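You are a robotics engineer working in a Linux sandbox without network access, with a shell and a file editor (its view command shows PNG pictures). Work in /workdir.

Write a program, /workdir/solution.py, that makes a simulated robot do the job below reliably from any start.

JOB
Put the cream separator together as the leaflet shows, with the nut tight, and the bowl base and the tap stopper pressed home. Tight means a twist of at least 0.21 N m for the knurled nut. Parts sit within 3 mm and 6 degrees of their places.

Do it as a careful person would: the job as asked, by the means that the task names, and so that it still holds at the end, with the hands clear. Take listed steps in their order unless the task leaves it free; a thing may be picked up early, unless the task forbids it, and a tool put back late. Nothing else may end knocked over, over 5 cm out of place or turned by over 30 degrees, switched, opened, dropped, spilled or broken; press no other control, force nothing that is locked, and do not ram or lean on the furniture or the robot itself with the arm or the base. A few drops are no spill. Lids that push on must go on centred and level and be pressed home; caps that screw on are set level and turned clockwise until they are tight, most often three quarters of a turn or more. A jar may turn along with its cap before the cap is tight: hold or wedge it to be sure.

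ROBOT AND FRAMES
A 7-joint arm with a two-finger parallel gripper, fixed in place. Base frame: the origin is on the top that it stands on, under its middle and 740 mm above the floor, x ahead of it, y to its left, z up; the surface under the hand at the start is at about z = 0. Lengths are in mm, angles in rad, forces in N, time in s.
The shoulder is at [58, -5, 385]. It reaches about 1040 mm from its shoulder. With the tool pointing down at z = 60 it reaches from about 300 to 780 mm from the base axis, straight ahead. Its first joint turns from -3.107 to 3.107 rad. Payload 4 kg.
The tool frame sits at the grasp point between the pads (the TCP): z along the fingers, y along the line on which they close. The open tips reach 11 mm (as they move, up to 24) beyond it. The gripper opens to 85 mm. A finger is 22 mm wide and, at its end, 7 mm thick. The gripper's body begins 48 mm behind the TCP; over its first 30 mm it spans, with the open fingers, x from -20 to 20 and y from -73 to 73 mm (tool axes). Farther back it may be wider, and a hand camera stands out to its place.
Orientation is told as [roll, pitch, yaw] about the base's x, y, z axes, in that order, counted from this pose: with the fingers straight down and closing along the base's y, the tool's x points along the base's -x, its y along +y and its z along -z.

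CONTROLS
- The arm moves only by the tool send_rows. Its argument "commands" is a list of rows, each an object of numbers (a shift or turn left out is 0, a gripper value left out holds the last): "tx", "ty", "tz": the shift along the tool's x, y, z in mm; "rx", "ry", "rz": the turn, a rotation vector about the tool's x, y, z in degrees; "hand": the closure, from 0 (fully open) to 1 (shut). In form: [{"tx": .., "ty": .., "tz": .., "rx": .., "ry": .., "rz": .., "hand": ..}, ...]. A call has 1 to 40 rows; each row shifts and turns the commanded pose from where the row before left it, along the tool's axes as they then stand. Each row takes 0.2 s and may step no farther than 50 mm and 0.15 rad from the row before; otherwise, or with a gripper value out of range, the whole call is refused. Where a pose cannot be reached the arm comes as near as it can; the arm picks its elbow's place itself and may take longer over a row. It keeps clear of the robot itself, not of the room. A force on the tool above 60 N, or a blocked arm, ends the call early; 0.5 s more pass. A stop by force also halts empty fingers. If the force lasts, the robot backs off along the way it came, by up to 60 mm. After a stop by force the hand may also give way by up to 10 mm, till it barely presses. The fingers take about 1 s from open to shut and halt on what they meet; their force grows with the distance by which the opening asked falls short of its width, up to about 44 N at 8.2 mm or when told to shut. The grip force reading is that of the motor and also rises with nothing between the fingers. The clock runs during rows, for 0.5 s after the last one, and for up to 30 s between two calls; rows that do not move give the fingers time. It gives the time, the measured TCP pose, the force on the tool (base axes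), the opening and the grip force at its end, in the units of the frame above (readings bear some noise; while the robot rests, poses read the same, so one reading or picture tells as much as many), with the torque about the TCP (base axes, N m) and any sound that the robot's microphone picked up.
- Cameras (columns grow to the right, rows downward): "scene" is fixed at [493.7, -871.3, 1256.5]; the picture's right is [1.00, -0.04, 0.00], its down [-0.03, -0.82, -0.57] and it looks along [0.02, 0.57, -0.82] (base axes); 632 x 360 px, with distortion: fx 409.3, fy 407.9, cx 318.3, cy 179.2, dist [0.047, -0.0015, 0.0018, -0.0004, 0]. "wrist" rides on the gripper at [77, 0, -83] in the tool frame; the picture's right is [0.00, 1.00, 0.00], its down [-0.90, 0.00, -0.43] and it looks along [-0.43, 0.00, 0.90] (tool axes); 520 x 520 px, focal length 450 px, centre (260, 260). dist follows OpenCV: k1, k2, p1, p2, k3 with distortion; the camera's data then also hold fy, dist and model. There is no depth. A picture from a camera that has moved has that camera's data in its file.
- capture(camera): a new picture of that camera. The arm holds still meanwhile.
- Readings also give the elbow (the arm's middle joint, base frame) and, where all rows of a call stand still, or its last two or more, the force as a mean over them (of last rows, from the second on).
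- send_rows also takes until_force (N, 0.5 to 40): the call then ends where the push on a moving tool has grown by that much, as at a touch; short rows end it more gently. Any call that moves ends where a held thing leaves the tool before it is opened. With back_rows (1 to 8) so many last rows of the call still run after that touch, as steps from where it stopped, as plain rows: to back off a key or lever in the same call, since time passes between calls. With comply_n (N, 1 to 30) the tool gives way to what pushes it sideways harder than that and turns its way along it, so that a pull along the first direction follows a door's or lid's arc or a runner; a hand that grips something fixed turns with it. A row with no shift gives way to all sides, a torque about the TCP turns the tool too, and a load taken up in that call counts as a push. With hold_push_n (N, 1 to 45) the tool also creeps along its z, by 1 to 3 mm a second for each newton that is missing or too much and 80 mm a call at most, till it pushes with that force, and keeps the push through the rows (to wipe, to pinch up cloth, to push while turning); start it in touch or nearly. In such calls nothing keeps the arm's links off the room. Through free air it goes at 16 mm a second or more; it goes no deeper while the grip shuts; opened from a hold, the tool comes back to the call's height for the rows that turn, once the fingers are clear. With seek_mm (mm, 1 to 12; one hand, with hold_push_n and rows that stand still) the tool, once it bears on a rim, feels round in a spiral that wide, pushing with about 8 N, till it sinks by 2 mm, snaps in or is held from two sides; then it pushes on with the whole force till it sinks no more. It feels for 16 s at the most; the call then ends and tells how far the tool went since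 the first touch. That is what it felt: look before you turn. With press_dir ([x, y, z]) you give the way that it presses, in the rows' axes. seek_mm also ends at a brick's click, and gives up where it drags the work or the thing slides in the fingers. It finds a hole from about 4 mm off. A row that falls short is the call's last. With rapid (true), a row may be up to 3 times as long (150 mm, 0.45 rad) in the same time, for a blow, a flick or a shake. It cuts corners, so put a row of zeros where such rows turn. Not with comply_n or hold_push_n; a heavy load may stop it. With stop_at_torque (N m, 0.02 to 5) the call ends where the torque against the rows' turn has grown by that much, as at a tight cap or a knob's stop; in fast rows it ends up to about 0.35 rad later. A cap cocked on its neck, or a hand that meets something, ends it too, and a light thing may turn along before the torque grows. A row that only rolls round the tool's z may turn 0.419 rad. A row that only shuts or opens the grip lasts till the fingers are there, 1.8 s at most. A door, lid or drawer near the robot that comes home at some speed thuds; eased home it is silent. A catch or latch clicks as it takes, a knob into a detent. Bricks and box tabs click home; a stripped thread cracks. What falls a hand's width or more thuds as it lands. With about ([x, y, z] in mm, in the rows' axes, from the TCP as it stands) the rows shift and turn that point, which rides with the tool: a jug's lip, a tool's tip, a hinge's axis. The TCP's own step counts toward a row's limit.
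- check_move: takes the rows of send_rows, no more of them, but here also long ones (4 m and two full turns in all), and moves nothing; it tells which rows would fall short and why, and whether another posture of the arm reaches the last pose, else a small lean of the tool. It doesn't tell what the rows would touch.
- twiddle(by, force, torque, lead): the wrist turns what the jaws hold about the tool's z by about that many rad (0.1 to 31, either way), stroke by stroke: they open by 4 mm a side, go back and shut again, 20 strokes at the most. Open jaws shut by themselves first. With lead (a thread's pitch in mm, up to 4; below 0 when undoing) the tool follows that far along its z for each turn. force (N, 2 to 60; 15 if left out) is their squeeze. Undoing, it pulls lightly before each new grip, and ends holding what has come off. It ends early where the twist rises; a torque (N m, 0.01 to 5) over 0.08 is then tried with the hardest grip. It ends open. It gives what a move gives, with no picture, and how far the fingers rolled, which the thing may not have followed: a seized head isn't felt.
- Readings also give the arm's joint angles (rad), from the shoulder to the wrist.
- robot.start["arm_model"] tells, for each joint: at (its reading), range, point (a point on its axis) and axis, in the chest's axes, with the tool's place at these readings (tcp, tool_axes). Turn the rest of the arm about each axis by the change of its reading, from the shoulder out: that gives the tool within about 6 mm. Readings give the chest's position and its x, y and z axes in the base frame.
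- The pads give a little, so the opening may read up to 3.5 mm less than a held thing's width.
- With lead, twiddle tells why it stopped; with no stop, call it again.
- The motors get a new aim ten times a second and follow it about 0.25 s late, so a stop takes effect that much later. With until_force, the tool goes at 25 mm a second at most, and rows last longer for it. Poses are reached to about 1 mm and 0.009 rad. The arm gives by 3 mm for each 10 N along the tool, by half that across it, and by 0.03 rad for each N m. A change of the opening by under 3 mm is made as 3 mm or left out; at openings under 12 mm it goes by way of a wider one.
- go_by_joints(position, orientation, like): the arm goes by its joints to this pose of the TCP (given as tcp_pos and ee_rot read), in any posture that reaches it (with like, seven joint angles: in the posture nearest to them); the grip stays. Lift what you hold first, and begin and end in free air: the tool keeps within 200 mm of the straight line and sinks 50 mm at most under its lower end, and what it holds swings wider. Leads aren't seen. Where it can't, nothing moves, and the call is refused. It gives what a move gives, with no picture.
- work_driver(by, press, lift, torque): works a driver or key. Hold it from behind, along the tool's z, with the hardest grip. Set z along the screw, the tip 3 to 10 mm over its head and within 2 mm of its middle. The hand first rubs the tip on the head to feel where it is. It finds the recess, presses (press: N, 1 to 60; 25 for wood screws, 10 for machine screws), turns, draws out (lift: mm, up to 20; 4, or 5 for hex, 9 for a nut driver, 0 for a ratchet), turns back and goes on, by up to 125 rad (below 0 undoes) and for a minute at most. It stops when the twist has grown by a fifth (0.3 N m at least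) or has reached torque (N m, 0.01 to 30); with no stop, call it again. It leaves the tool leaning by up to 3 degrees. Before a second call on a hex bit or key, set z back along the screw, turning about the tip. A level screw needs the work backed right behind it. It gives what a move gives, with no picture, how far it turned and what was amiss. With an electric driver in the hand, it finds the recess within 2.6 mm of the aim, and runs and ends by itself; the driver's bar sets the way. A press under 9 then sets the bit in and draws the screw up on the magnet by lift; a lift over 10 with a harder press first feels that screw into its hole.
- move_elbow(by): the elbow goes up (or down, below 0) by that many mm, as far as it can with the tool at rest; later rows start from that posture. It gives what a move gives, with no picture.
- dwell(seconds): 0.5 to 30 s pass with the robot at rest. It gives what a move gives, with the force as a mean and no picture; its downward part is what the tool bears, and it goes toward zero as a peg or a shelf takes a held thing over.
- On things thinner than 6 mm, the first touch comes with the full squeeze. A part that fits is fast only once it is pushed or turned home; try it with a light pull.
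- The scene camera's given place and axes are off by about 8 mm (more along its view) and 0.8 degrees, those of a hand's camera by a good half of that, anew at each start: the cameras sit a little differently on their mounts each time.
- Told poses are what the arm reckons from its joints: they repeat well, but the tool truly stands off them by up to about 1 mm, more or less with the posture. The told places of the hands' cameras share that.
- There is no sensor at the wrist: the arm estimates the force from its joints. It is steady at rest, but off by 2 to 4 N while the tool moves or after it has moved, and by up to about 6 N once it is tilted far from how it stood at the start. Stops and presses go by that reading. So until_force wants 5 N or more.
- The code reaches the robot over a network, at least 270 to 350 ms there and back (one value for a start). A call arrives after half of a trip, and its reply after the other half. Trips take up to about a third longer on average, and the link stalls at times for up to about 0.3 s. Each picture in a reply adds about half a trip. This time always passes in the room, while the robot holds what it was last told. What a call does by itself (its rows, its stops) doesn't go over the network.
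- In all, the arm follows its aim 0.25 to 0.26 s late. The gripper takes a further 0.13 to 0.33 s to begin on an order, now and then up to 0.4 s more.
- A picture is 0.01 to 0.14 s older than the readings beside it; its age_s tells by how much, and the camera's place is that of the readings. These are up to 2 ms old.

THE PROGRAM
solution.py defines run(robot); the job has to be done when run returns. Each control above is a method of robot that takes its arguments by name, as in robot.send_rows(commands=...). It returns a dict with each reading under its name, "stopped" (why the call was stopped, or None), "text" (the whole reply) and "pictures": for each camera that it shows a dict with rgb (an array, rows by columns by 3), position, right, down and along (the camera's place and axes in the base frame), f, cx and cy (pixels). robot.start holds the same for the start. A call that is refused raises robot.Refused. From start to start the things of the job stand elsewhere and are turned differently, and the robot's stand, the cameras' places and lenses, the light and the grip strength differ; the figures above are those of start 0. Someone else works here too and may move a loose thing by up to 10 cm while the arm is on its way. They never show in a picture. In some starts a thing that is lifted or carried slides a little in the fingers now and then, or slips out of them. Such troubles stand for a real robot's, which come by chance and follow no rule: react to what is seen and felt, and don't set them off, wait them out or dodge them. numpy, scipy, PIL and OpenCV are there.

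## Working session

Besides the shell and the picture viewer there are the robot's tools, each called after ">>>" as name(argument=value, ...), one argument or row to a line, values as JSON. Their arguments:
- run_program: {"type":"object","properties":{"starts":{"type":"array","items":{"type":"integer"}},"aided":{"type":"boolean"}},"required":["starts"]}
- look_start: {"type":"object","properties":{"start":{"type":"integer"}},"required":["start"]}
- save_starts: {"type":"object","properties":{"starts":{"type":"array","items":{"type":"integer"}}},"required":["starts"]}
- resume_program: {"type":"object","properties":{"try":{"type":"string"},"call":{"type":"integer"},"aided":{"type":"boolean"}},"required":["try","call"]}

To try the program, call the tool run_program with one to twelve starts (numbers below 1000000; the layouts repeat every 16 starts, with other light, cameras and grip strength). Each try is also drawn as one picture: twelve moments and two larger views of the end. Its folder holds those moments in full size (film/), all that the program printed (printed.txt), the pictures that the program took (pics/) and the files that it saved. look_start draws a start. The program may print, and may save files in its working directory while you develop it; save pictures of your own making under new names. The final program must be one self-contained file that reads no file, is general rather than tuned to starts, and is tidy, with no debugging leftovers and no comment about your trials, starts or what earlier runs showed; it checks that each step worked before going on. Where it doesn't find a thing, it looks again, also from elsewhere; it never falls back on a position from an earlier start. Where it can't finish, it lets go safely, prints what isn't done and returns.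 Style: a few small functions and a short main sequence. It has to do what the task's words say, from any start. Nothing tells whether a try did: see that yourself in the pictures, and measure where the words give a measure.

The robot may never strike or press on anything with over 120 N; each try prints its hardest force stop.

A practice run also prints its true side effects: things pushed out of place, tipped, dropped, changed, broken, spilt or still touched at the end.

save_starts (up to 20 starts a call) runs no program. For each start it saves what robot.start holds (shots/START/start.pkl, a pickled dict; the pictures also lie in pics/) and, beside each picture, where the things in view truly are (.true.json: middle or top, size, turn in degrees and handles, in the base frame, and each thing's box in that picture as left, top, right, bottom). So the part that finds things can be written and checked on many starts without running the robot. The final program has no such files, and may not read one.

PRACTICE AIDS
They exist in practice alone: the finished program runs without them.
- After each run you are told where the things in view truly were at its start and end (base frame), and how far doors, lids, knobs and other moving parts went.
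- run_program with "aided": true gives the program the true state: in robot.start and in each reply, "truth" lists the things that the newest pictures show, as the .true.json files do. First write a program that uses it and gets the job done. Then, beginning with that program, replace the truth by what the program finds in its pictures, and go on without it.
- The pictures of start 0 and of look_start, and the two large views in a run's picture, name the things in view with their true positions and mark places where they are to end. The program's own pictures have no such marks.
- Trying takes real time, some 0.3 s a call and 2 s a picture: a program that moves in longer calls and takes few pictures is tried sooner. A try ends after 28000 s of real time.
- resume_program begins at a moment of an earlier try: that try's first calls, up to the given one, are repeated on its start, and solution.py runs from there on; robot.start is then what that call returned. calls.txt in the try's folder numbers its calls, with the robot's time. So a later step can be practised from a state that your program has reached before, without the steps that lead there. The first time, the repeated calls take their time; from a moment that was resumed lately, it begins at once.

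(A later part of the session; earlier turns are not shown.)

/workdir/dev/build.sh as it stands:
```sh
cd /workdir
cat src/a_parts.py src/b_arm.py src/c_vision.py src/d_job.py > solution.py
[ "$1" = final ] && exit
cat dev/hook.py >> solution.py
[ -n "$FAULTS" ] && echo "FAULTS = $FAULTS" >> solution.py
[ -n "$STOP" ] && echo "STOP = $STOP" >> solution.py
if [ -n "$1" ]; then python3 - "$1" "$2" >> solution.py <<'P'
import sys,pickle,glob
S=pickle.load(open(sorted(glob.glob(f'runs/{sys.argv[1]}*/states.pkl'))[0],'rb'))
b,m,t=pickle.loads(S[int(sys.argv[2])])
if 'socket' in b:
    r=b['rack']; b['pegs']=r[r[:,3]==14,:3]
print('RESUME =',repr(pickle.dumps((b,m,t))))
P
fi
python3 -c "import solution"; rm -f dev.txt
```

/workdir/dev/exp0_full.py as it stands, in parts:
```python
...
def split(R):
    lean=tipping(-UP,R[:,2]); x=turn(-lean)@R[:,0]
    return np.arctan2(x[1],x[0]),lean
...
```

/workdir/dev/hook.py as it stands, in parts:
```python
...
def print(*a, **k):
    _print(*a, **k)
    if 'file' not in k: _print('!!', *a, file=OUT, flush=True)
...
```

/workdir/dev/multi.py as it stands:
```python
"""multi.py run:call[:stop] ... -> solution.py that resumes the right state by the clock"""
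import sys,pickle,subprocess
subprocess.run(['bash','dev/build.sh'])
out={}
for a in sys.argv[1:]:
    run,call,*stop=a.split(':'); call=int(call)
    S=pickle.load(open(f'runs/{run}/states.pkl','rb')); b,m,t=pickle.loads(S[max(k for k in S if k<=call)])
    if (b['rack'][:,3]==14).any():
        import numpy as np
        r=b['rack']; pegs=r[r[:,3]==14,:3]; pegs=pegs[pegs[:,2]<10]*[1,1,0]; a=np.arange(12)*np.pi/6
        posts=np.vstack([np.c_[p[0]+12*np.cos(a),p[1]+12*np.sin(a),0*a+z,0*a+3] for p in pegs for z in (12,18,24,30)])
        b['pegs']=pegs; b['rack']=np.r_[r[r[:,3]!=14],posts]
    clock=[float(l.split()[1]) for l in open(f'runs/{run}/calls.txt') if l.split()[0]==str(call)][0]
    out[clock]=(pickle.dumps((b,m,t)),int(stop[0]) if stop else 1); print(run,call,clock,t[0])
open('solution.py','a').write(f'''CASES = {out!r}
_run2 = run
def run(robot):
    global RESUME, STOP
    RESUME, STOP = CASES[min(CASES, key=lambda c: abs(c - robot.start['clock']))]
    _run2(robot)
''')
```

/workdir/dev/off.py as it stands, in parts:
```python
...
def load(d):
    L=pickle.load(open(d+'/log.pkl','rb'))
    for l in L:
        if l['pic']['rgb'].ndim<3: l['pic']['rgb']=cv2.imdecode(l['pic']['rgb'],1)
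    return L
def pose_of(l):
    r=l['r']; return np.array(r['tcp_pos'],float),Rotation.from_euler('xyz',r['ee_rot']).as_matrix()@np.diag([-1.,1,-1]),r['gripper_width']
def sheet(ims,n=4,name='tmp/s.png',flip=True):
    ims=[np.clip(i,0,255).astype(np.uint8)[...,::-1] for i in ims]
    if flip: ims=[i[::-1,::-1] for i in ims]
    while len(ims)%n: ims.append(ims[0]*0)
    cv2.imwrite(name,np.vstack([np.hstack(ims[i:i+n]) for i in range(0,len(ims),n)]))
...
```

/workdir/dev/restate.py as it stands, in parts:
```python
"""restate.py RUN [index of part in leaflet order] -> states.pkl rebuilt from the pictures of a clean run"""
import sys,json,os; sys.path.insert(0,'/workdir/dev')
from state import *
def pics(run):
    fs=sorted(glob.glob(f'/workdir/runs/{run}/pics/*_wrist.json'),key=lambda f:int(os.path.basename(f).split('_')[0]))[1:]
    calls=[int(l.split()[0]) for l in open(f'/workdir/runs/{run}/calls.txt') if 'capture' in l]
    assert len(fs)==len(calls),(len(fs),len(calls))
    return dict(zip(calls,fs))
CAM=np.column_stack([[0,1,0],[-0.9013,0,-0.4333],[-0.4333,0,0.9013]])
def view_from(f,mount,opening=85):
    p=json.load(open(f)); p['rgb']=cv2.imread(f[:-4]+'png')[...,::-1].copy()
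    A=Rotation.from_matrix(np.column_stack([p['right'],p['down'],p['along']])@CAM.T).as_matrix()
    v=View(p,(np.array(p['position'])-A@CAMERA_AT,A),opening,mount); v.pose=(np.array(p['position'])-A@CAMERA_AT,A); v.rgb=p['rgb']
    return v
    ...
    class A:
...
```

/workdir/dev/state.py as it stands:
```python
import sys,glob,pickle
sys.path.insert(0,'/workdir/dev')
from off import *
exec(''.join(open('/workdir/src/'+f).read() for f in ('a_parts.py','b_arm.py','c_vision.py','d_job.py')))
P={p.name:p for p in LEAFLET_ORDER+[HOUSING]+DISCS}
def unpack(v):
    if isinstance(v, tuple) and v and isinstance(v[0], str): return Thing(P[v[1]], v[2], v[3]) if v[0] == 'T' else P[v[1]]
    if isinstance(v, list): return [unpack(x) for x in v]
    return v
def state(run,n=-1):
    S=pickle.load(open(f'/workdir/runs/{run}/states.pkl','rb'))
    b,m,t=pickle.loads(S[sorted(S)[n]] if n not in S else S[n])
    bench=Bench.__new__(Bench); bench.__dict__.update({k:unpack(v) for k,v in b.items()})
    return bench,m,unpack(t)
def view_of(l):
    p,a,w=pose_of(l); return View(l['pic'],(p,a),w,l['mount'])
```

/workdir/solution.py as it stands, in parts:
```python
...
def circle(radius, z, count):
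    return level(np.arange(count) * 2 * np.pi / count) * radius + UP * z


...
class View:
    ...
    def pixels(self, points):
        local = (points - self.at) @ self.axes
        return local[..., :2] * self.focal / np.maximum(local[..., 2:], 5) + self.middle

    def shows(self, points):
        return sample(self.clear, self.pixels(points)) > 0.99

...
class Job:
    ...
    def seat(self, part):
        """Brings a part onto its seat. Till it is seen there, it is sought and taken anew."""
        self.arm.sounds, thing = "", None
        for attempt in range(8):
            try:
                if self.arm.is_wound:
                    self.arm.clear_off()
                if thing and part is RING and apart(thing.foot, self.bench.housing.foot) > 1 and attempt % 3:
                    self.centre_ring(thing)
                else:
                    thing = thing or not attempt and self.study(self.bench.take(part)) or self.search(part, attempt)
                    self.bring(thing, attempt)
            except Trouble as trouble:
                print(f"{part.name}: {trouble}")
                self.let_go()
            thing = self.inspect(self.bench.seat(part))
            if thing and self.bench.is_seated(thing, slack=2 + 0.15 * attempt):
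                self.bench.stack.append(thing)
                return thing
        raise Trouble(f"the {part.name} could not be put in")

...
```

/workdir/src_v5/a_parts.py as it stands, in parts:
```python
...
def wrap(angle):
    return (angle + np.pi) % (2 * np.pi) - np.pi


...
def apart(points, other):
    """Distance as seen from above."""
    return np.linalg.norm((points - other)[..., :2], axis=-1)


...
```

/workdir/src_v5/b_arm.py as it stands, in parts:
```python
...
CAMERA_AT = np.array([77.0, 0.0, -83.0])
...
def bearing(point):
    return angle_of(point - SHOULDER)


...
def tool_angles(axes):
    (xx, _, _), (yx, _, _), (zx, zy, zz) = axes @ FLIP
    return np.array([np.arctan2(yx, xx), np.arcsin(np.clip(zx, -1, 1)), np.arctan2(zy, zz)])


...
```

View /workdir/tmp/s.png

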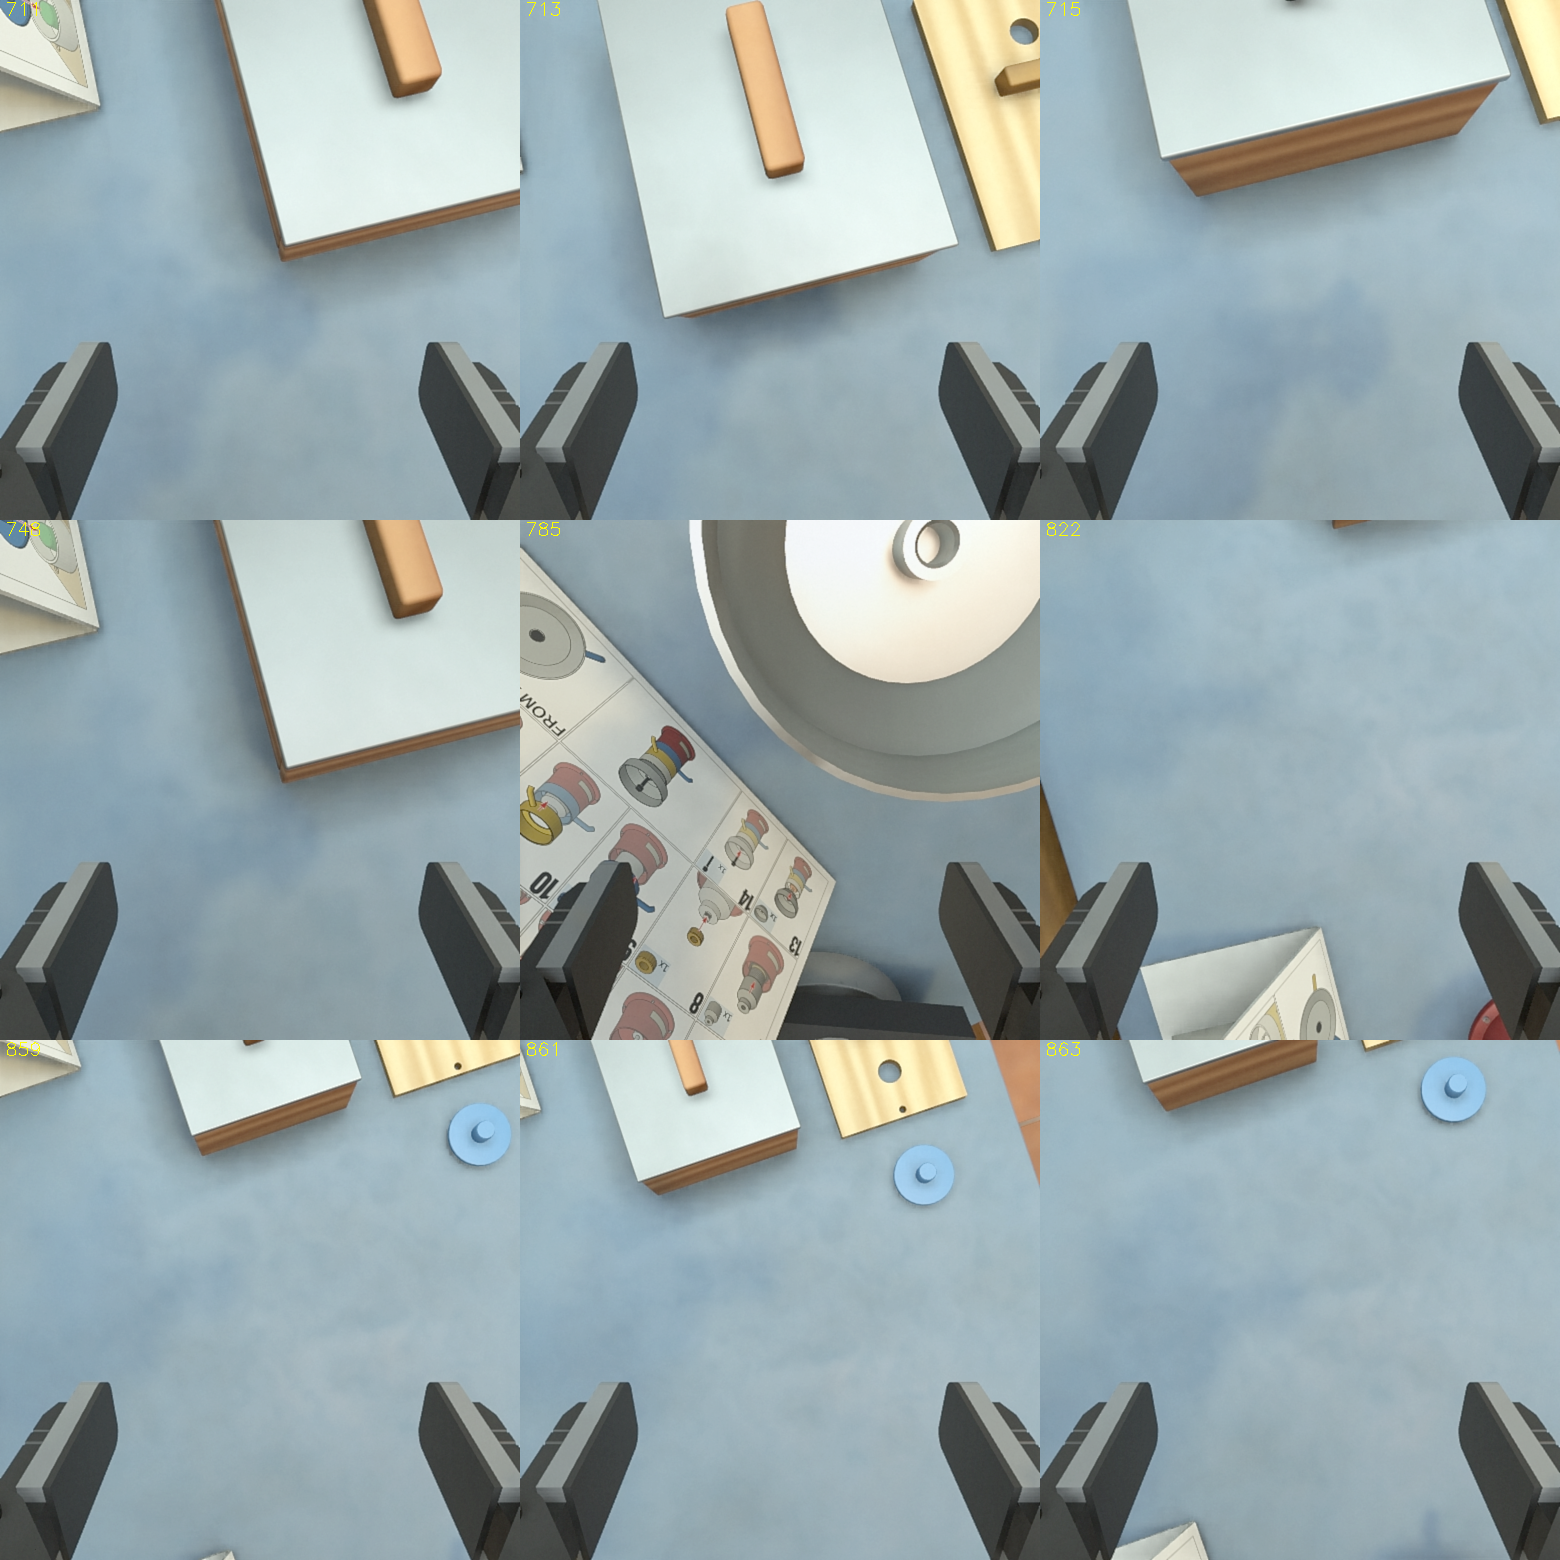

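```bash
cd /workdir; python3 dev/multi.py 056_start78:512; python3 - <<'E'
s=open('/workdir/solution.py').read()
s=s.replace("for attempt in range(8):","for attempt in range(2):")
open('/workdir/solution.py','w').write(s)
E
cat > tmp/h.py <<'E'
import sys; sys.path.insert(0,'/workdir/dev')
from restate import *
run='056_start73'; b,m,t=state(run,0); F=pics(run); ims=[]
true=np.array([424,49,9.])
for c in [694,696,698,700,702,704,706,708,731,733,735,737,739,741,743,745,768,770,772,774,776,778,780,782]:
    v=view_from(F[c],m)
    if v.shows(true[None])[0]:
        im=np.ascontiguousarray((255*(v.rgb/255.)**0.7).astype(np.uint8)); cv2.putText(im,str(c),(5,15),0,0.6,(255,255,0),1)
        cv2.circle(im,tuple(v.pixels(true).astype(int).tolist()),45,(255,0,0),1); ims.append(im); print(c,v.at)
sheet(ims,4,name='/workdir/tmp/s.png',flip=False)
E
python3 tmp/h.py
```

```text
056_start78 512 1036.8 ('P', 'tap stopper')
700 [390.    72.86 432.22]
702 [522.29 262.31 441.02]
704 [710.77  71.85 439.12]
737 [376.93 -49.01 440.61]
739 [573.69 158.08 440.42]
741 [759.82 -33.42 439.51]
772 [ 592.09 -128.01  440.92]
774 [408.78  66.32 440.11]
776 [602.69 268.9  440.11]
```

View /workdir/tmp/s.png

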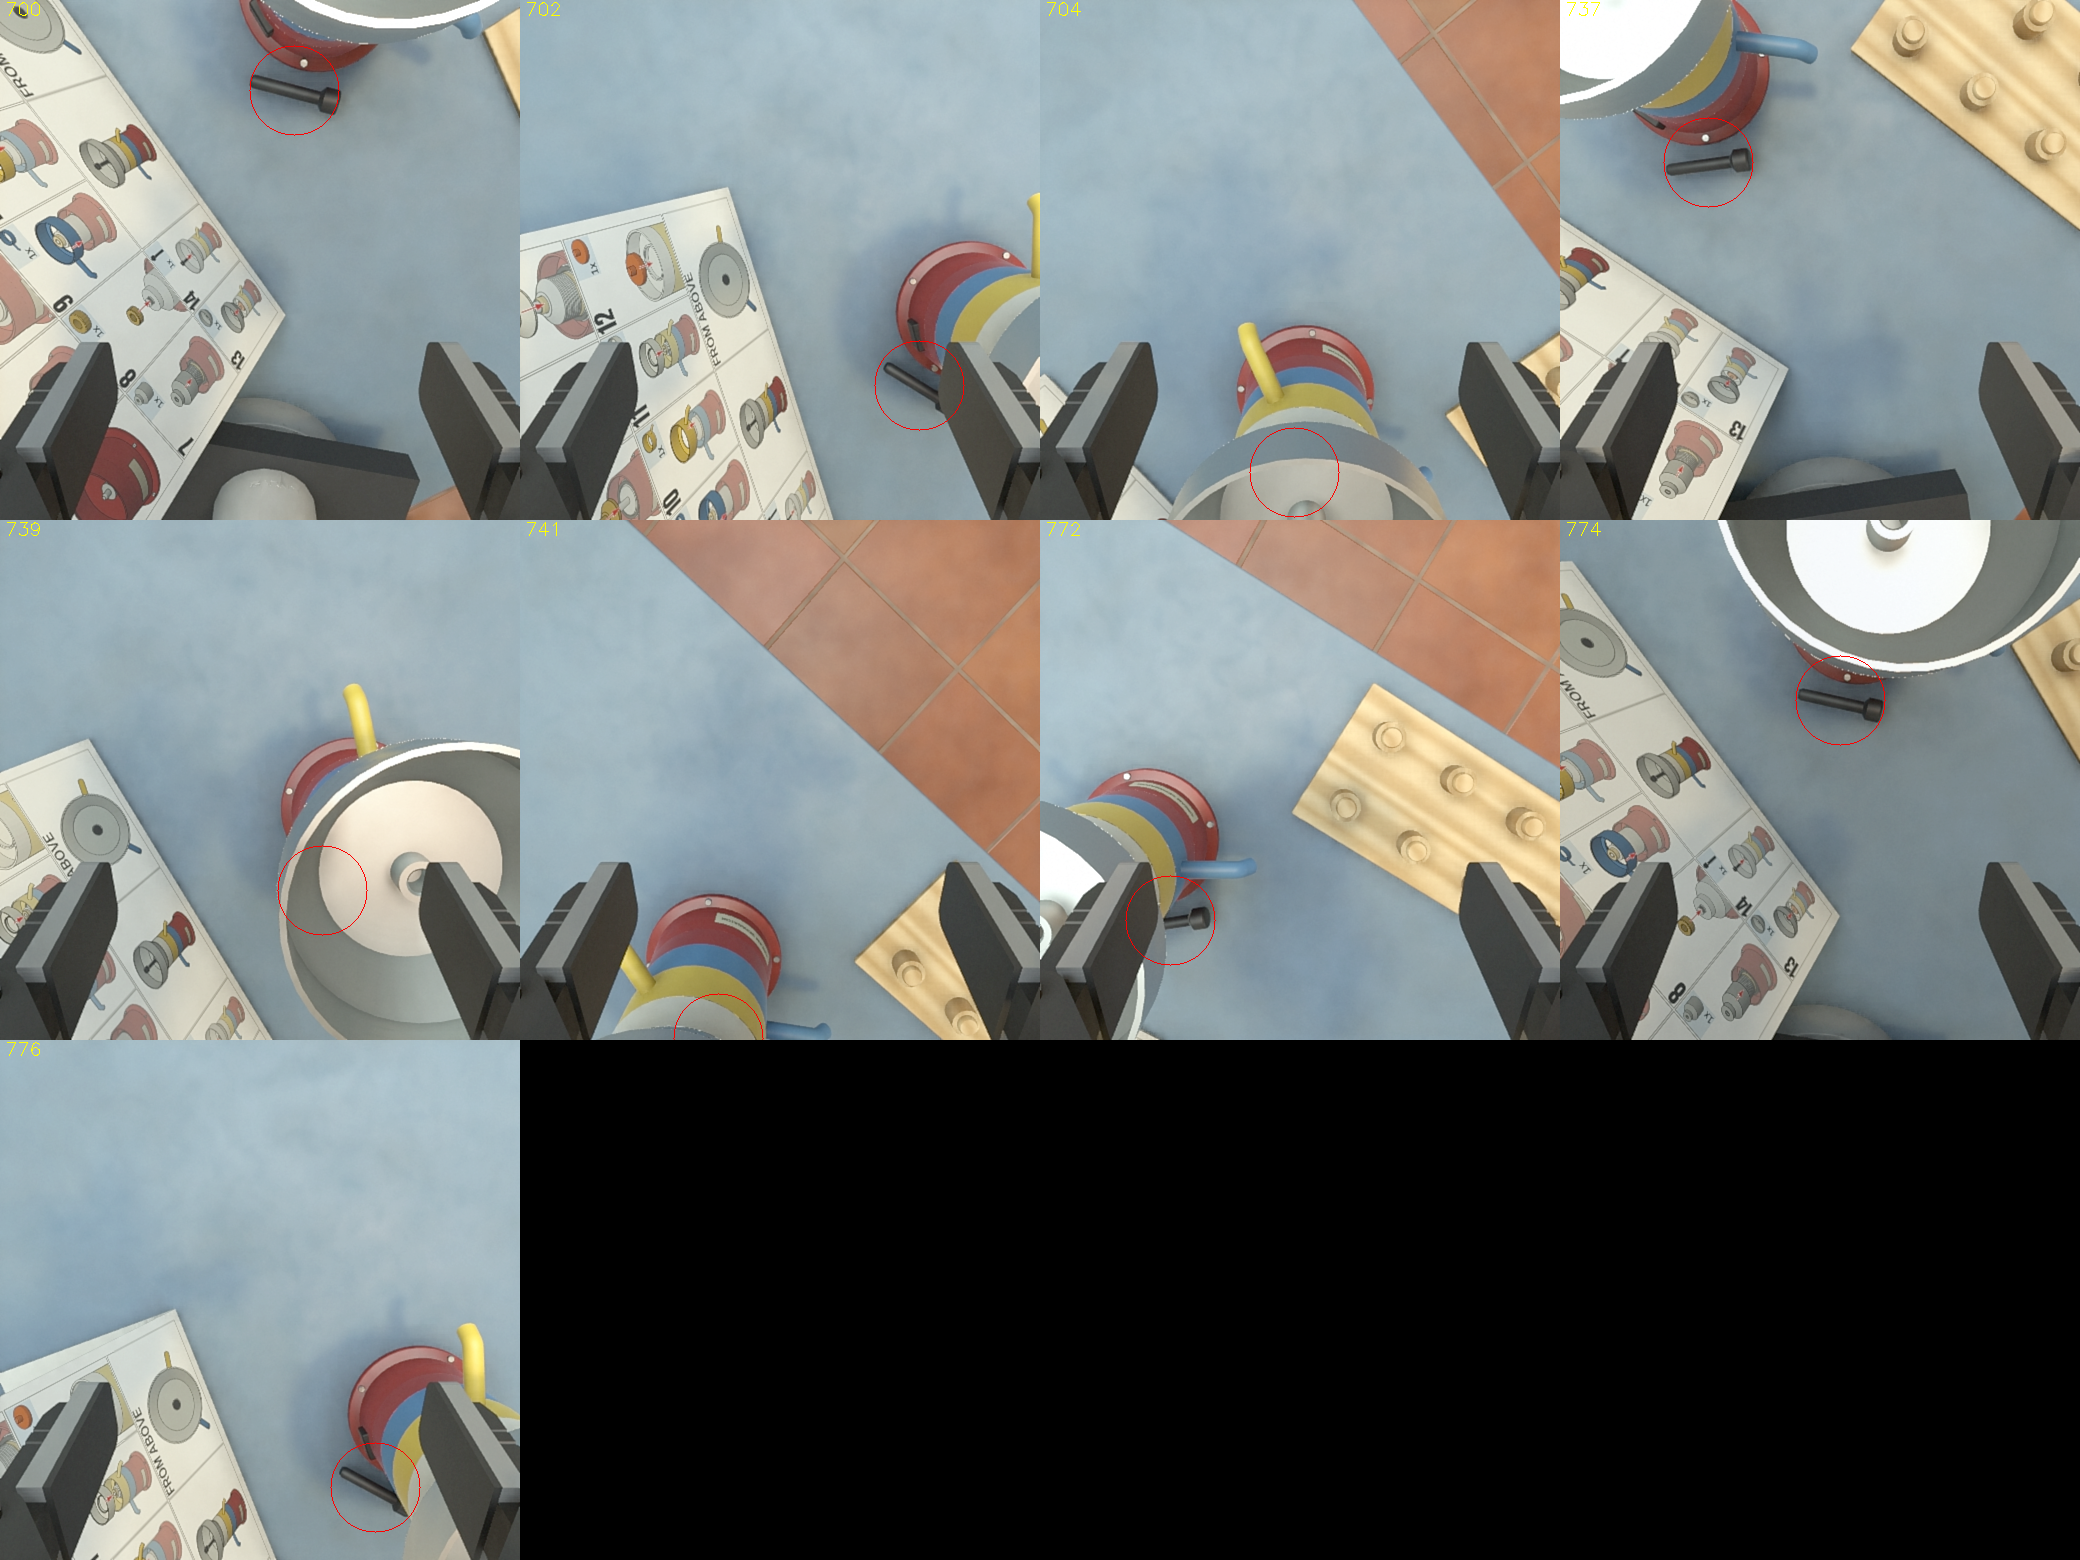

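>>> resume_program(
  try="056_start78",
  call=512,
)

```text
start 78: the program ran to its end; ended at 1284 s after 109 calls; force stops 0; side effects: none; picture: runs/057_start78/film.png
truly, at the start (base frame, mm): sealing ring middle [274.0, -448.0, 20.0], turned 45.0 degrees; milk distributor middle [593.0, -115.0, 28.0], turned 154.0 degrees; bowl disc middle [333.0, -396.0, 27.0], turned 45.0 degrees; bowl disc middle [388.0, -340.0, 27.0], turned 45.0 degrees; bowl disc middle [443.0, -285.0, 27.0], turned 45.0 degrees; bowl disc middle [498.0, -230.0, 27.0], turned 45.0 degrees; bowl disc middle [279.0, -342.0, 27.0], turned 45.0 degrees; bowl disc middle [334.0, -287.0, 27.0], turned 45.0 degrees; bowl disc middle [389.0, -231.0, 27.0], turned 45.0 degrees; top disc middle [444.0, -176.0, 31.0], turned 45.0 degrees; bowl hood middle [764.0, 72.0, 34.0], turned 49.0 degrees; milk spout middle [595.0, 137.0, 21.0], turned -122.0 degrees; cream spout middle [772.0, 307.0, 23.0], turned 144.0 degrees; float chamber middle [338.0, -106.0, 19.0], turned 45.0 degrees; float middle [900.0, 152.0, 12.0], turned -56.0 degrees; milk tank middle [157.0, -213.0, 37.0], turned 46.0 degrees
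truly, at the end (base frame, mm): milk spout middle [470.0, -17.0, 92.0], turned 168.0 degrees; cream spout middle [503.0, 25.0, 128.0], turned -60.0 degrees; float chamber middle [478.0, 10.0, 162.0], turned 44.0 degrees; milk tank middle [477.0, 9.0, 210.0], turned 42.0 degrees; tap stopper middle [188.0, -374.0, 13.0], turned 43.0 degrees; cream separator leaflet middle [347.0, 284.0, 133.0], turned 52.0 degrees
tap stopper: the arm did not get where it was sent
tap stopper: the arm did not get where it was sent
Stopped: the tap stopper could not be put in. Not done: tap stopper.
```

```bash
cd /workdir; grep -v "seated NONE" runs/057_start78/dev.txt | cut -c1-260; python3 - <<'E'
import pickle,glob
s=pickle.load(open(sorted(glob.glob('/workdir/shots/*/start.pkl'))[0],'rb'))
m=s['arm_model']
for j in (m['joints'] if 'joints' in m else m): print(j)
print({k:v for k,v in m.items() if k!='joints'} if isinstance(m,dict) else '')
E
```

```text
== tap stopper #0 t=0 real=1498 cpu=1
  [2] #8 askew q=0.35/0.60 d=[1.4 4.6 2.5] turn=[-9.2  0.6  3.8] at=[ 188.  -412.5   19.3] 
  [3] #12 loose q=0.66/0.66 d=[ 0.8 -1.4 -0. ] turn=[ 0.3 -0.  -0.3] at=[ 188.5 -413.9   18.9] 
  picked cost=7.5 swing=-0.34 lean=0.00 side=1 hold=72 w=21.6 goal=[661.4 -80.5   8.4] tilt=1.49 fall=-0
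    short: [ 666.4 -109.6  293.5] at [ 495.7 -190.1  293.8] q=[-0.95, 1.36, -1.94, 1.5, -1.77, -2.05, 3.06] clock: 1087.3
tcp_pos: [495.7, -190.1, 293.8]
ee_rot: [0.009, -0.098, -2.599]
ft_force: [1.4, -0.3, -1.2]
moment: [0.2, 0.18, 0.0]
gripper_width: 21.6
grip_force: 44.0
joint angles: [-0.953, 1.358, -1
!! tap stopper: the arm did not get where it was sent
  [4] #24 held q=0.63/0.75 d=[ 0.5  0.2 -0. ] turn=[-0.3  0.   0. ] at=[ 190.1 -413.8  131.7] 
    #27 send [7] p=[190.4, -342.8, 28.4] F=[1.3, 0.3, 1.3] w=21.6    stopped in row 12: force
  lowered ok swing=-0.41 lean=-0.01 dz=-0.1 miss=[-0.7 -0.3]
    #33 go_b [[520.0, 0.0, 380.0], [0, 0, 3.141592653589793], [0, 0.3, 0, 1.6, 0, 1.25, 0]] p=[520.3, -0.0, 380.5] F=[1.3, 0.2, -2.0] w=42.8   [0.054, 0.38, 0.087, 1.466, -0.038, 1.295, 0.038] None
loose 1/1  stopper[ 180 -419    5]/85
  [19] #70 askew q=0.56/0.65 d=[3.6 5.4 1.4] turn=[-9.   0.6  3.6] at=[ 188.2 -413.5   17.9] 
  [20] #74 loose q=0.67/0.67 d=[ 0.1 -0.9 -0. ] turn=[ 0.2 -0.  -0.1] at=[ 188.2 -414.3   17.6] 
  picked cost=8.1 swing=-0.35 lean=0.00 side=1 hold=72 w=21.6 goal=[661.4 -80.5   8.4] tilt=1.49 fall=-0
    short: [ 666.5 -110.2  293.5] at [ 496.3 -190.5  292.3] q=[-0.95, 1.36, -1.94, 1.5, -1.77, -2.05, 3.06] clock: 1227.5
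tcp_pos: [496.3, -190.5, 292.3]
ee_rot: [0.009, -0.099, -2.602]
ft_force: [1.2, -1.3, -2.0]
moment: [0.43, 0.26, -0.09]
gripper_width: 21.6
grip_force: 43.6
joint angles: [-0.953, 1.36, 
!! tap stopper: the arm did not get where it was sent
  [21] #86 held q=0.76/0.76 d=[ 0.5  0.1 -0. ] turn=[-0.9 -0.  -0.5] at=[ 188.9 -414.7  132.5] 
    #89 send [7] p=[190.0, -341.9, 27.3] F=[1.1, 1.3, 0.6] w=21.6    stopped in row 12: force
  lowered ok swing=-0.40 lean=-0.01 dz=-0.1 miss=[-0.6  0.4]
    REFUSED go_by_joints it found no way there; nothing moved
!! Stopped: the tap stopper could not be put in. Not done: tap stopper.
    #108 go_b [[520.0, 0.0, 380.0], [0, 0, 3.141592653589793], [0, 0.3, 0, 1.6, 0, 1.25, 0]] p=[520.3, 0.1, 379.3] F=[1.4, 1.3, -1.2] w=85.2   [0.054, 0.382, 0.086, 1.466, -0.033, 1.293, 0.037] None
end #108 t=1284.1 real=1724 cpu=33
at
range
point
axis
slides
tcp
tool_axes
{'at': [-0.43755, 0.40561, -0.95033, 1.65527, 0.34383, 1.25838, 2.55987], 'range': [[-3.05433, 3.05433], [-2.19911, 2.19911], [-3.05433, 3.05433], [0.03491, 2.53073], [-3.05433, 3.05433], [-2.04204, 2.04204], [-3.05433, 3.05433]], 'point': [[60.0, 0.0, -128.3], [57.7, -4.9, 0.0], [130.2, -45.8, 193.3], [202.7, -75.6, 388.7], [365.7, 38.7, 326.9], [449.9, 94.3, 294.5], [450.0, 94.6, 127.1]], 'axis': [[0.0, 0.0, 1.0], [0.4238, 0.9058, 0.0], [-0.3574, 0.1672, -0.9188], [-0.4308, 0.8434, 0.3211], [-0.7955, -0.5229, 0.3061], [-0.5492, 0.8357, 0.0001], [-0.001, -0.0008, 1.0]], 'slides': [False, False, False, False, False, False, False], 'tcp': [450.1, 94.7, -15.0], 'tool_axes': [[-1.0, 0.0003, -0.001], [0.0003, 1.0, 0.0008], [0.001, 0.0008, -1.0]]}
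```

```bash
cd /workdir; python3 - <<'E'
import sys; sys.path.insert(0,'/workdir/dev')
from state import *
L=load('/workdir/runs/057_start78')
for i,l in enumerate(L):
    p,a,w=pose_of(l); h,le,r=tool_angles(a)
    print(i,l['call'],l['name'][:14],p,'sw %.2f lean %.2f'%(wrap(h-bearing(p)),le),np.array(l['r']['joint angles']),l['r']['elbow'])
E
cat > tmp/q.py <<'E'
import sys; sys.path.insert(0,'/workdir/dev')
from state import *
for d in sorted(glob.glob('/workdir/runs/053_*')):
    L=pickle.load(open(d+'/log.pkl','rb')); Q=np.array([l['r']['joint angles'] for l in L])
    print(d[-7:],'q3',Q[:,2].min().round(2),Q[:,2].max().round(2),'q5',Q[:,4].min().round(2),Q[:,4].max().round(2),'q6',Q[:,5].min().round(2),Q[:,5].max().round(2),'q7',Q[:,6].min().round(2),Q[:,6].max().round(2),[(i,l['name'][:22],round(l['r']['joint angles'][5],2)) for i,l in enumerate(L) if l['r']['joint angles'][5]<0.2][:5])
E
python3 tmp/q.py
```

```text
0 4 look_in_depth  [ 217.6 -327.4  139.4] sw -0.13 lean 0.30 [-1.07  0.55  0.02  2.43 -0.22 -0.13  0.07] [160.1, -194.1, 744.9]
1 6 look_in_depth  [ 166.3 -384.5  151.1] sw 0.05 lean 0.30 [-1.37  0.54 -0.06  2.31 -0.07 -0.    0.16] [98.2, -212.0, 746.9]
2 8 look_in_depth  [ 141.8 -313.6  128.3] sw 0.07 lean 0.30 [-1.97  0.81 -0.9   2.53 -1.1  -0.64  1.22] [-65.2, -272.9, 679.0]
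3 12 sight tap stop [ 190.8 -341.1  139.8] sw -0.41 lean 0.00 [-1.83  0.83 -0.93  2.1  -2.11 -0.77  1.75] [-26.1, -296.0, 672.0]
4 24 sight_held tap [ 192.9 -342.3  140.8] sw -0.42 lean 0.00 [-1.99  1.26 -1.46  2.09 -1.8  -1.33  1.47] [-112.1, -358.9, 520.9]
5 37 look_in_depth  [453.4  54.9 329.9] sw -0.11 lean 0.00 [ 0.17  0.29  0.04  1.77 -0.01  1.08 -0.1 ] [180.2, 14.8, 788.0]
6 39 look_in_depth  [456.  -36.1 329.7] sw 0.12 lean 0.00 [-0.02  0.29  0.1   1.77 -0.03  1.08  0.15] [180.0, -7.9, 788.0]
7 42 look_in_depth  [501.9  53.8 329.5] sw -1.10 lean 0.00 [ 0.28  0.39  0.23  1.62 -0.09  1.14 -1.  ] [218.2, 40.0, 772.9]
8 44 look_in_depth  [427.    3.3 329.9] sw -0.99 lean 0.00 [ 0.22  0.22  0.26  1.87 -0.07  1.05 -0.91] [153.3, 15.0, 795.1]
9 48 look_down_on t [  83.1 -198.2  330. ] sw 0.00 lean 0.15 [-0.45 -0.44  0.64  2.38  0.37  1.01 -0.57] [-102.0, 70.0, 767.0]
10 50 look_down_on t [ 250.5 -336.9  329.5] sw -0.00 lean 0.30 [-0.22  0.1   0.92  2.11 -0.16  0.67  0.18] [103.9, -18.1, 802.8]
11 52 look_down_on t [ 430.4 -157.7  329.5] sw -0.01 lean 0.30 [ 0.12  0.12  0.59  2.06 -0.13  0.68  0.14] [116.0, -0.0, 801.9]
12 54 look_down_on t [291.9  15.5 330.4] sw 0.00 lean 0.15 [ 0.36 -0.21  0.24  2.31  0.07  0.89 -0.09] [-21.0, -36.0, 796.0]
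13 56 look_down_on t [444.3 199.9 330.3] sw 0.00 lean 0.30 [ 0.51  0.19  0.04  1.96 -0.02  0.69  0.02] [131.0, 33.9, 797.9]
14 58 look_down_on t [624.8  28.4 330.4] sw 0.00 lean 0.30 [ 0.2   0.47  0.23  1.55 -0.16  0.84  0.13] [250.1, 32.0, 759.0]
15 60 look_down_on t [769.5 201.9 321.8] sw -0.00 lean 0.44 [ 0.35  0.79  0.15  1.03 -0.15  0.88  0.08] [345.0, 96.9, 679.0]
16 62 look_down_on t [637.6 388.3 330.4] sw -0.00 lean 0.30 [ 0.63  0.78  0.09  0.98 -0.07  1.08  0.04] [301.8, 169.1, 684.9]
17 66 look_in_depth  [ 215.2 -328.9  139.1] sw -0.12 lean 0.30 [-1.23  0.56 -0.18  2.42 -0.85 -0.18  0.71] [129.1, -210.8, 742.1]
18 68 look_in_depth  [ 163.5 -384.7  150.8] sw 0.05 lean 0.30 [-1.36  0.54 -0.04  2.31 -0.74  0.    0.82] [100.0, -211.0, 746.9]
19 70 look_in_depth  [ 139.7 -315.   127.8] sw 0.07 lean 0.30 [-1.97  0.8  -0.88  2.53 -1.08 -0.63  1.21] [-64.1, -270.9, 680.8]
20 74 sight tap stop [ 190.7 -341.4  139.6] sw -0.41 lean -0.00 [-1.82  0.83 -0.92  2.09 -2.13 -0.76  1.77] [-23.0, -294.0, 674.0]
21 86 sight_held tap [ 192.2 -342.6  141.3] sw -0.42 lean -0.01 [-2.    1.26 -1.47  2.08 -1.8  -1.33  1.49] [-115.9, -359.0, 517.0]
22 98 look_in_depth  [455.2  53.4 330.7] sw -0.11 lean -0.01 [-0.69  0.95 -1.69  1.74 -2.21 -1.57  2.08] [311.9, -226.0, 635.9]
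23 100 look_in_depth  [457.3 -37.  330.1] sw 0.11 lean -0.01 [-0.91  1.   -1.75  1.74 -2.17 -1.63  2.27] [265.0, -286.1, 616.2]
24 103 look_in_depth  [502.9  53.1 330.3] sw -1.09 lean -0.00 [-0.62  0.83 -1.42  1.58 -2.32 -1.45  1.31] [304.0, -185.8, 673.0]
25 105 look_in_depth  [427.8   2.7 330.8] sw -0.98 lean 0.00 [-0.91  0.75 -1.57  1.83 -2.37 -1.37  1.33] [223.9, -230.9, 696.9]
start61 q3 -1.09 0.97 q5 -0.7 2.7 q6 -0.54 1.88 q7 -2.24 2.07 [(90, 'sight_held milk spout', 0.15), (102, 'sight_held float', -0.17), (113, 'look_twice tap stopper', -0.16), (114, 'look_twice tap stopper', -0.19), (129, 'sight tap stopper', -0.54)]
start62 q3 -2.19 0.86 q5 -0.7 0.97 q6 -0.15 1.64 q7 -2.21 2.12 [(96, 'look_twice tap stopper', -0.15), (97, 'look_twice tap stopper', -0.13)]
start63 q3 -1.3 0.74 q5 -0.63 0.58 q6 -0.07 1.52 q7 -1.89 2.0 [(65, 'sight_held bowl hood', 0.17), (89, 'sight_held float', -0.07)]
start64 q3 -1.29 2.15 q5 -0.93 0.97 q6 -0.1 1.52 q7 -2.22 2.33 [(84, 'sight milk spout', 0.08), (97, 'sight_held float', -0.1)]
start65 q3 -1.12 0.83 q5 -0.72 1.19 q6 0.02 1.77 q7 -2.64 2.07 [(65, 'sight_held bowl hood', 0.02), (75, 'sight_held milk spout', 0.08)]
start66 q3 -1.61 0.26 q5 -0.22 1.21 q6 0.22 1.77 q7 -2.58 1.8 []
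start67 q3 -1.22 2.08 q5 -1.02 0.92 q6 -0.13 1.59 q7 -2.14 2.4 [(77, 'sight_held milk spout', 0.14), (94, 'sight_held cream spout', 0.04), (102, 'sight_held float', -0.05), (124, 'look_twice tap stopper', -0.08), (125, 'look_twice tap stopper', -0.07)]
start68 q3 -1.22 0.76 q5 -0.57 1.73 q6 -0.18 1.75 q7 -2.61 2.0 [(81, 'sight_held bowl hood', 0.17), (110, 'look_twice tap stopper', -0.14), (111, 'look_twice tap stopper', -0.18)]
start69 q3 -1.52 0.74 q5 -0.61 1.01 q6 0.16 1.57 q7 -2.5 2.06 [(65, 'sight_held bowl hood', 0.16)]
start70 q3 -1.02 1.28 q5 -0.69 0.99 q6 0.13 1.64 q7 -2.51 1.88 [(75, 'sight_held milk spout', 0.15), (87, 'sight_held float', 0.13)]
start71 q3 -1.08 2.0 q5 -0.95 0.68 q6 -0.04 1.38 q7 -1.83 2.14 [(100, 'sight_held float', 0.15), (107, 'look_twice tap stopper', -0.04), (108, 'look_twice tap stopper', -0.04)]
start72 q3 -1.07 0.49 q5 -0.46 0.83 q6 0.44 1.47 q7 -1.92 2.06 []
```

```bash
cd /workdir; for s in 74 76; do python3 dev/restate.py 056_start$s 3 & done; wait; python3 dev/restate.py 056_start81 3; cat > tmp/i.py <<'E'
import sys; sys.path.insert(0,'/workdir/dev')
from restate import *
for run in sys.argv[1:]:
    b,m,t=state(run,0); F=pics(run); cs=list(F); prev=None; runs=[]
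    for c in cs:
        if not 95<c<520: continue
        p=json.load(open(F[c])); A=Rotation.from_matrix(np.column_stack([p['right'],p['down'],p['along']])@CAM.T).as_matrix(); q=np.array(p['position'])-A@CAMERA_AT
        if apart(q,b.housing.foot)<12 and q[2]<230:
            if prev is not None and c-prev<7 and runs and runs[-1][-1][0]==prev: runs[-1].append((c,q,A))
            else: runs.append([(c,q,A)])
        prev=c
    print(run,b.housing.foot,m*[1,1,1,1e3,1e3,1e3])
    for r in runs: print('   ',[x[0] for x in r],r[0][1]-b.housing.foot,np.degrees(tool_angles(r[0][2])).round())
E
python3 tmp/i.py 056_start73 056_start74 056_start76 056_start81
```

```text
056_start76 [511.86  46.24  -0.32] [-1.05 -1.51 -0.69  0.    0.01 -0.01] 19
056_start74 [511.75  46.07  -0.08] [-3.33 -0.1  -3.27 -0.   -0.   -0.  ] 19
056_start81 [512.29  46.19  -0.07] [-2.36 -3.38  7.97 -0.   -0.    0.01] 19
056_start73 [511.68  47.28   1.38] [-2.31  0.54 -8.32  4.49 -1.28  0.52]
    [103] [ -0.12  -0.06 227.57] [-1.  0.  0.]
    [123] [ -0.25   0.54 192.78] [14.  0.  0.]
    [143] [ -0.62   0.65 192.65] [29.  0.  0.]
    [165] [ -0.03   0.44 193.08] [15.  0.  0.]
    [187] [  0.62   0.07 192.81] [29.  0.  0.]
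    [209, 213, 218, 222, 226, 231, 236] [ -0.28   0.5  193.19] [14.  0.  0.]
    [290] [  0.66   0.59 192.34] [15.  0.  0.]
    [313] [  1.04   0.41 192.62] [-1.  0.  0.]
    [335] [ -0.73   0.82 192.89] [-1.  0.  0.]
    [355] [  1.77   0.8  192.88] [-1.  0. -0.]
    [432] [  1.45   1.38 206.97] [44.  0.  0.]
    [459] [  0.16   0.24 193.78] [-1.  0. -0.]
056_start74 [511.75  46.07  -0.08] [-3.33 -0.1  -3.27 -0.47 -0.59 -4.58]
    [101] [ -0.14   0.36 226.8 ] [ 1.  0. -0.]
    [122] [  0.54   0.16 192.6 ] [ 2. -0.  0.]
    [142] [ -1.31   0.33 192.37] [16.  0.  0.]
    [164] [  0.02  -0.22 192.09] [16.  0.  0.]
    [187, 192, 196, 201, 205, 209, 213] [ -1.5    0.15 192.16] [16. -0.  0.]
    [502] [ -0.18  -0.39 192.75] [1. 0. 0.]
056_start76 [511.86  46.24  -0.32] [ -1.05  -1.51  -0.69   1.9   11.95 -12.84]
    [101] [ -0.91   0.07 225.43] [-2. -0.  0.]
    [121] [ -1.03  -0.09 190.78] [-3.  0.  0.]
    [141] [ -0.16   0.06 191.02] [-2.  0.  0.]
    [163] [  0.26   0.27 190.76] [-2. -0. -0.]
    [186] [ -0.67  -0.13 192.14] [13.  0.  0.]
    [209, 213, 217, 221, 226, 230, 235] [ -0.03  -0.09 191.08] [-3.  0. -0.]
    [292] [  0.12   0.06 191.45] [-2.  0.  0.]
    [314] [ -1.15  -0.1  190.86] [-2. -0. -0.]
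    [336] [  0.08   0.42 190.43] [-2.  0. -0.]
    [356] [ -0.4    0.18 191.27] [-3.  0.  0.]
    [395] [  0.79   1.4  194.08] [13. -9. -0.]
056_start81 [512.29  46.19  -0.07] [-2.36 -3.38  7.97 -3.88 -1.41  8.07]
    [100] [  0.94   0.21 226.08] [-1.  0.  0.]
    [120] [  0.35  -0.03 190.62] [14.  0.  0.]
    [142] [ -1.23   0.13 192.04] [14.  0. -0.]
    [164, 169, 173, 177, 181, 185, 189] [  1.27   0.17 192.83] [-1.  0.  0.]
    [244] [  0.16  -0.51 192.77] [-0.  0.  0.]
    [266] [  0.3    0.29 192.3 ] [14.  0.  0.]
    [288] [ -0.72  -0.85 192.34] [-1.  0.  0.]
    [310] [ -2.56  -0.01 192.58] [14.  0.  0.]
    [333] [  1.08  -0.46 193.1 ] [-1.  1.  0.]
    [353] [  0.51  -0.22 192.41] [-1.  0.  0.]
    [387] [  0.68   0.54 206.05] [44. -0.  0.]
    [415] [ -0.89  -0.21 191.36] [-1. -0. -0.]
```

```bash
cd /workdir; cat > tmp/j.py <<'E'
import sys; sys.path.insert(0,'/workdir/dev')
from restate import *
ims=[]
for a in sys.argv[1:]:
    run,*cs=a.split(':'); b,m,t=state(run,0); F=pics(run)
    for c in map(int,cs):
        v=view_from(F[c],m); im=np.ascontiguousarray((255*(v.rgb/255.)**0.8).astype(np.uint8))[200:520,100:420]; im=cv2.resize(im,None,fx=1.5,fy=1.5,interpolation=cv2.INTER_CUBIC)
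        cv2.putText(im,f"{run[-2:]} {c}",(5,15),0,0.6,(255,255,0),1); ims.append(im)
sheet(ims,min(4,len(ims)),name='/workdir/tmp/s.png',flip=False)
E
python3 tmp/j.py 056_start74:164:187:192:213 056_start76:186:209:213:235 056_start81:142:164:169:189; sed -n '178,222p' runs/056_start74/calls.txt | awk '{printf "%s:%s:%s ", $1,$2,substr($4,1,4)}'
```

```text
178:357.7:send 179:358.1:capt 180:359.4:send 181:364.4:send 182:366.6:send 183:368.2:send 184:370.1:send 185:371.7:send 186:374.4:send 187:374.8:capt 188:376.3:send 189:377.4:send 190:380.4:send 191:381.9:send 192:382.3:capt 193:383.8:send 194:386.8:send 195:388.3:send 196:388.7:capt 197:390.2:send 198:391.2:send 199:394.3:send 200:395.8:send 201:396.1:capt 202:397.6:send 203:400.8:send 204:402.2:send 205:402.6:capt 206:404.1:send 207:407.1:send 208:408.6:send 209:408.9:capt 210:410.4:send 211:413.5:send 212:414.9:send 213:415.3:capt 214:416.7:send 215:419.8:send 216:421.4:send 217:424.2:send 218:425.8:send 219:426.2:capt 220:427.6:send 221:432.9:send 222:435.2:send 
```

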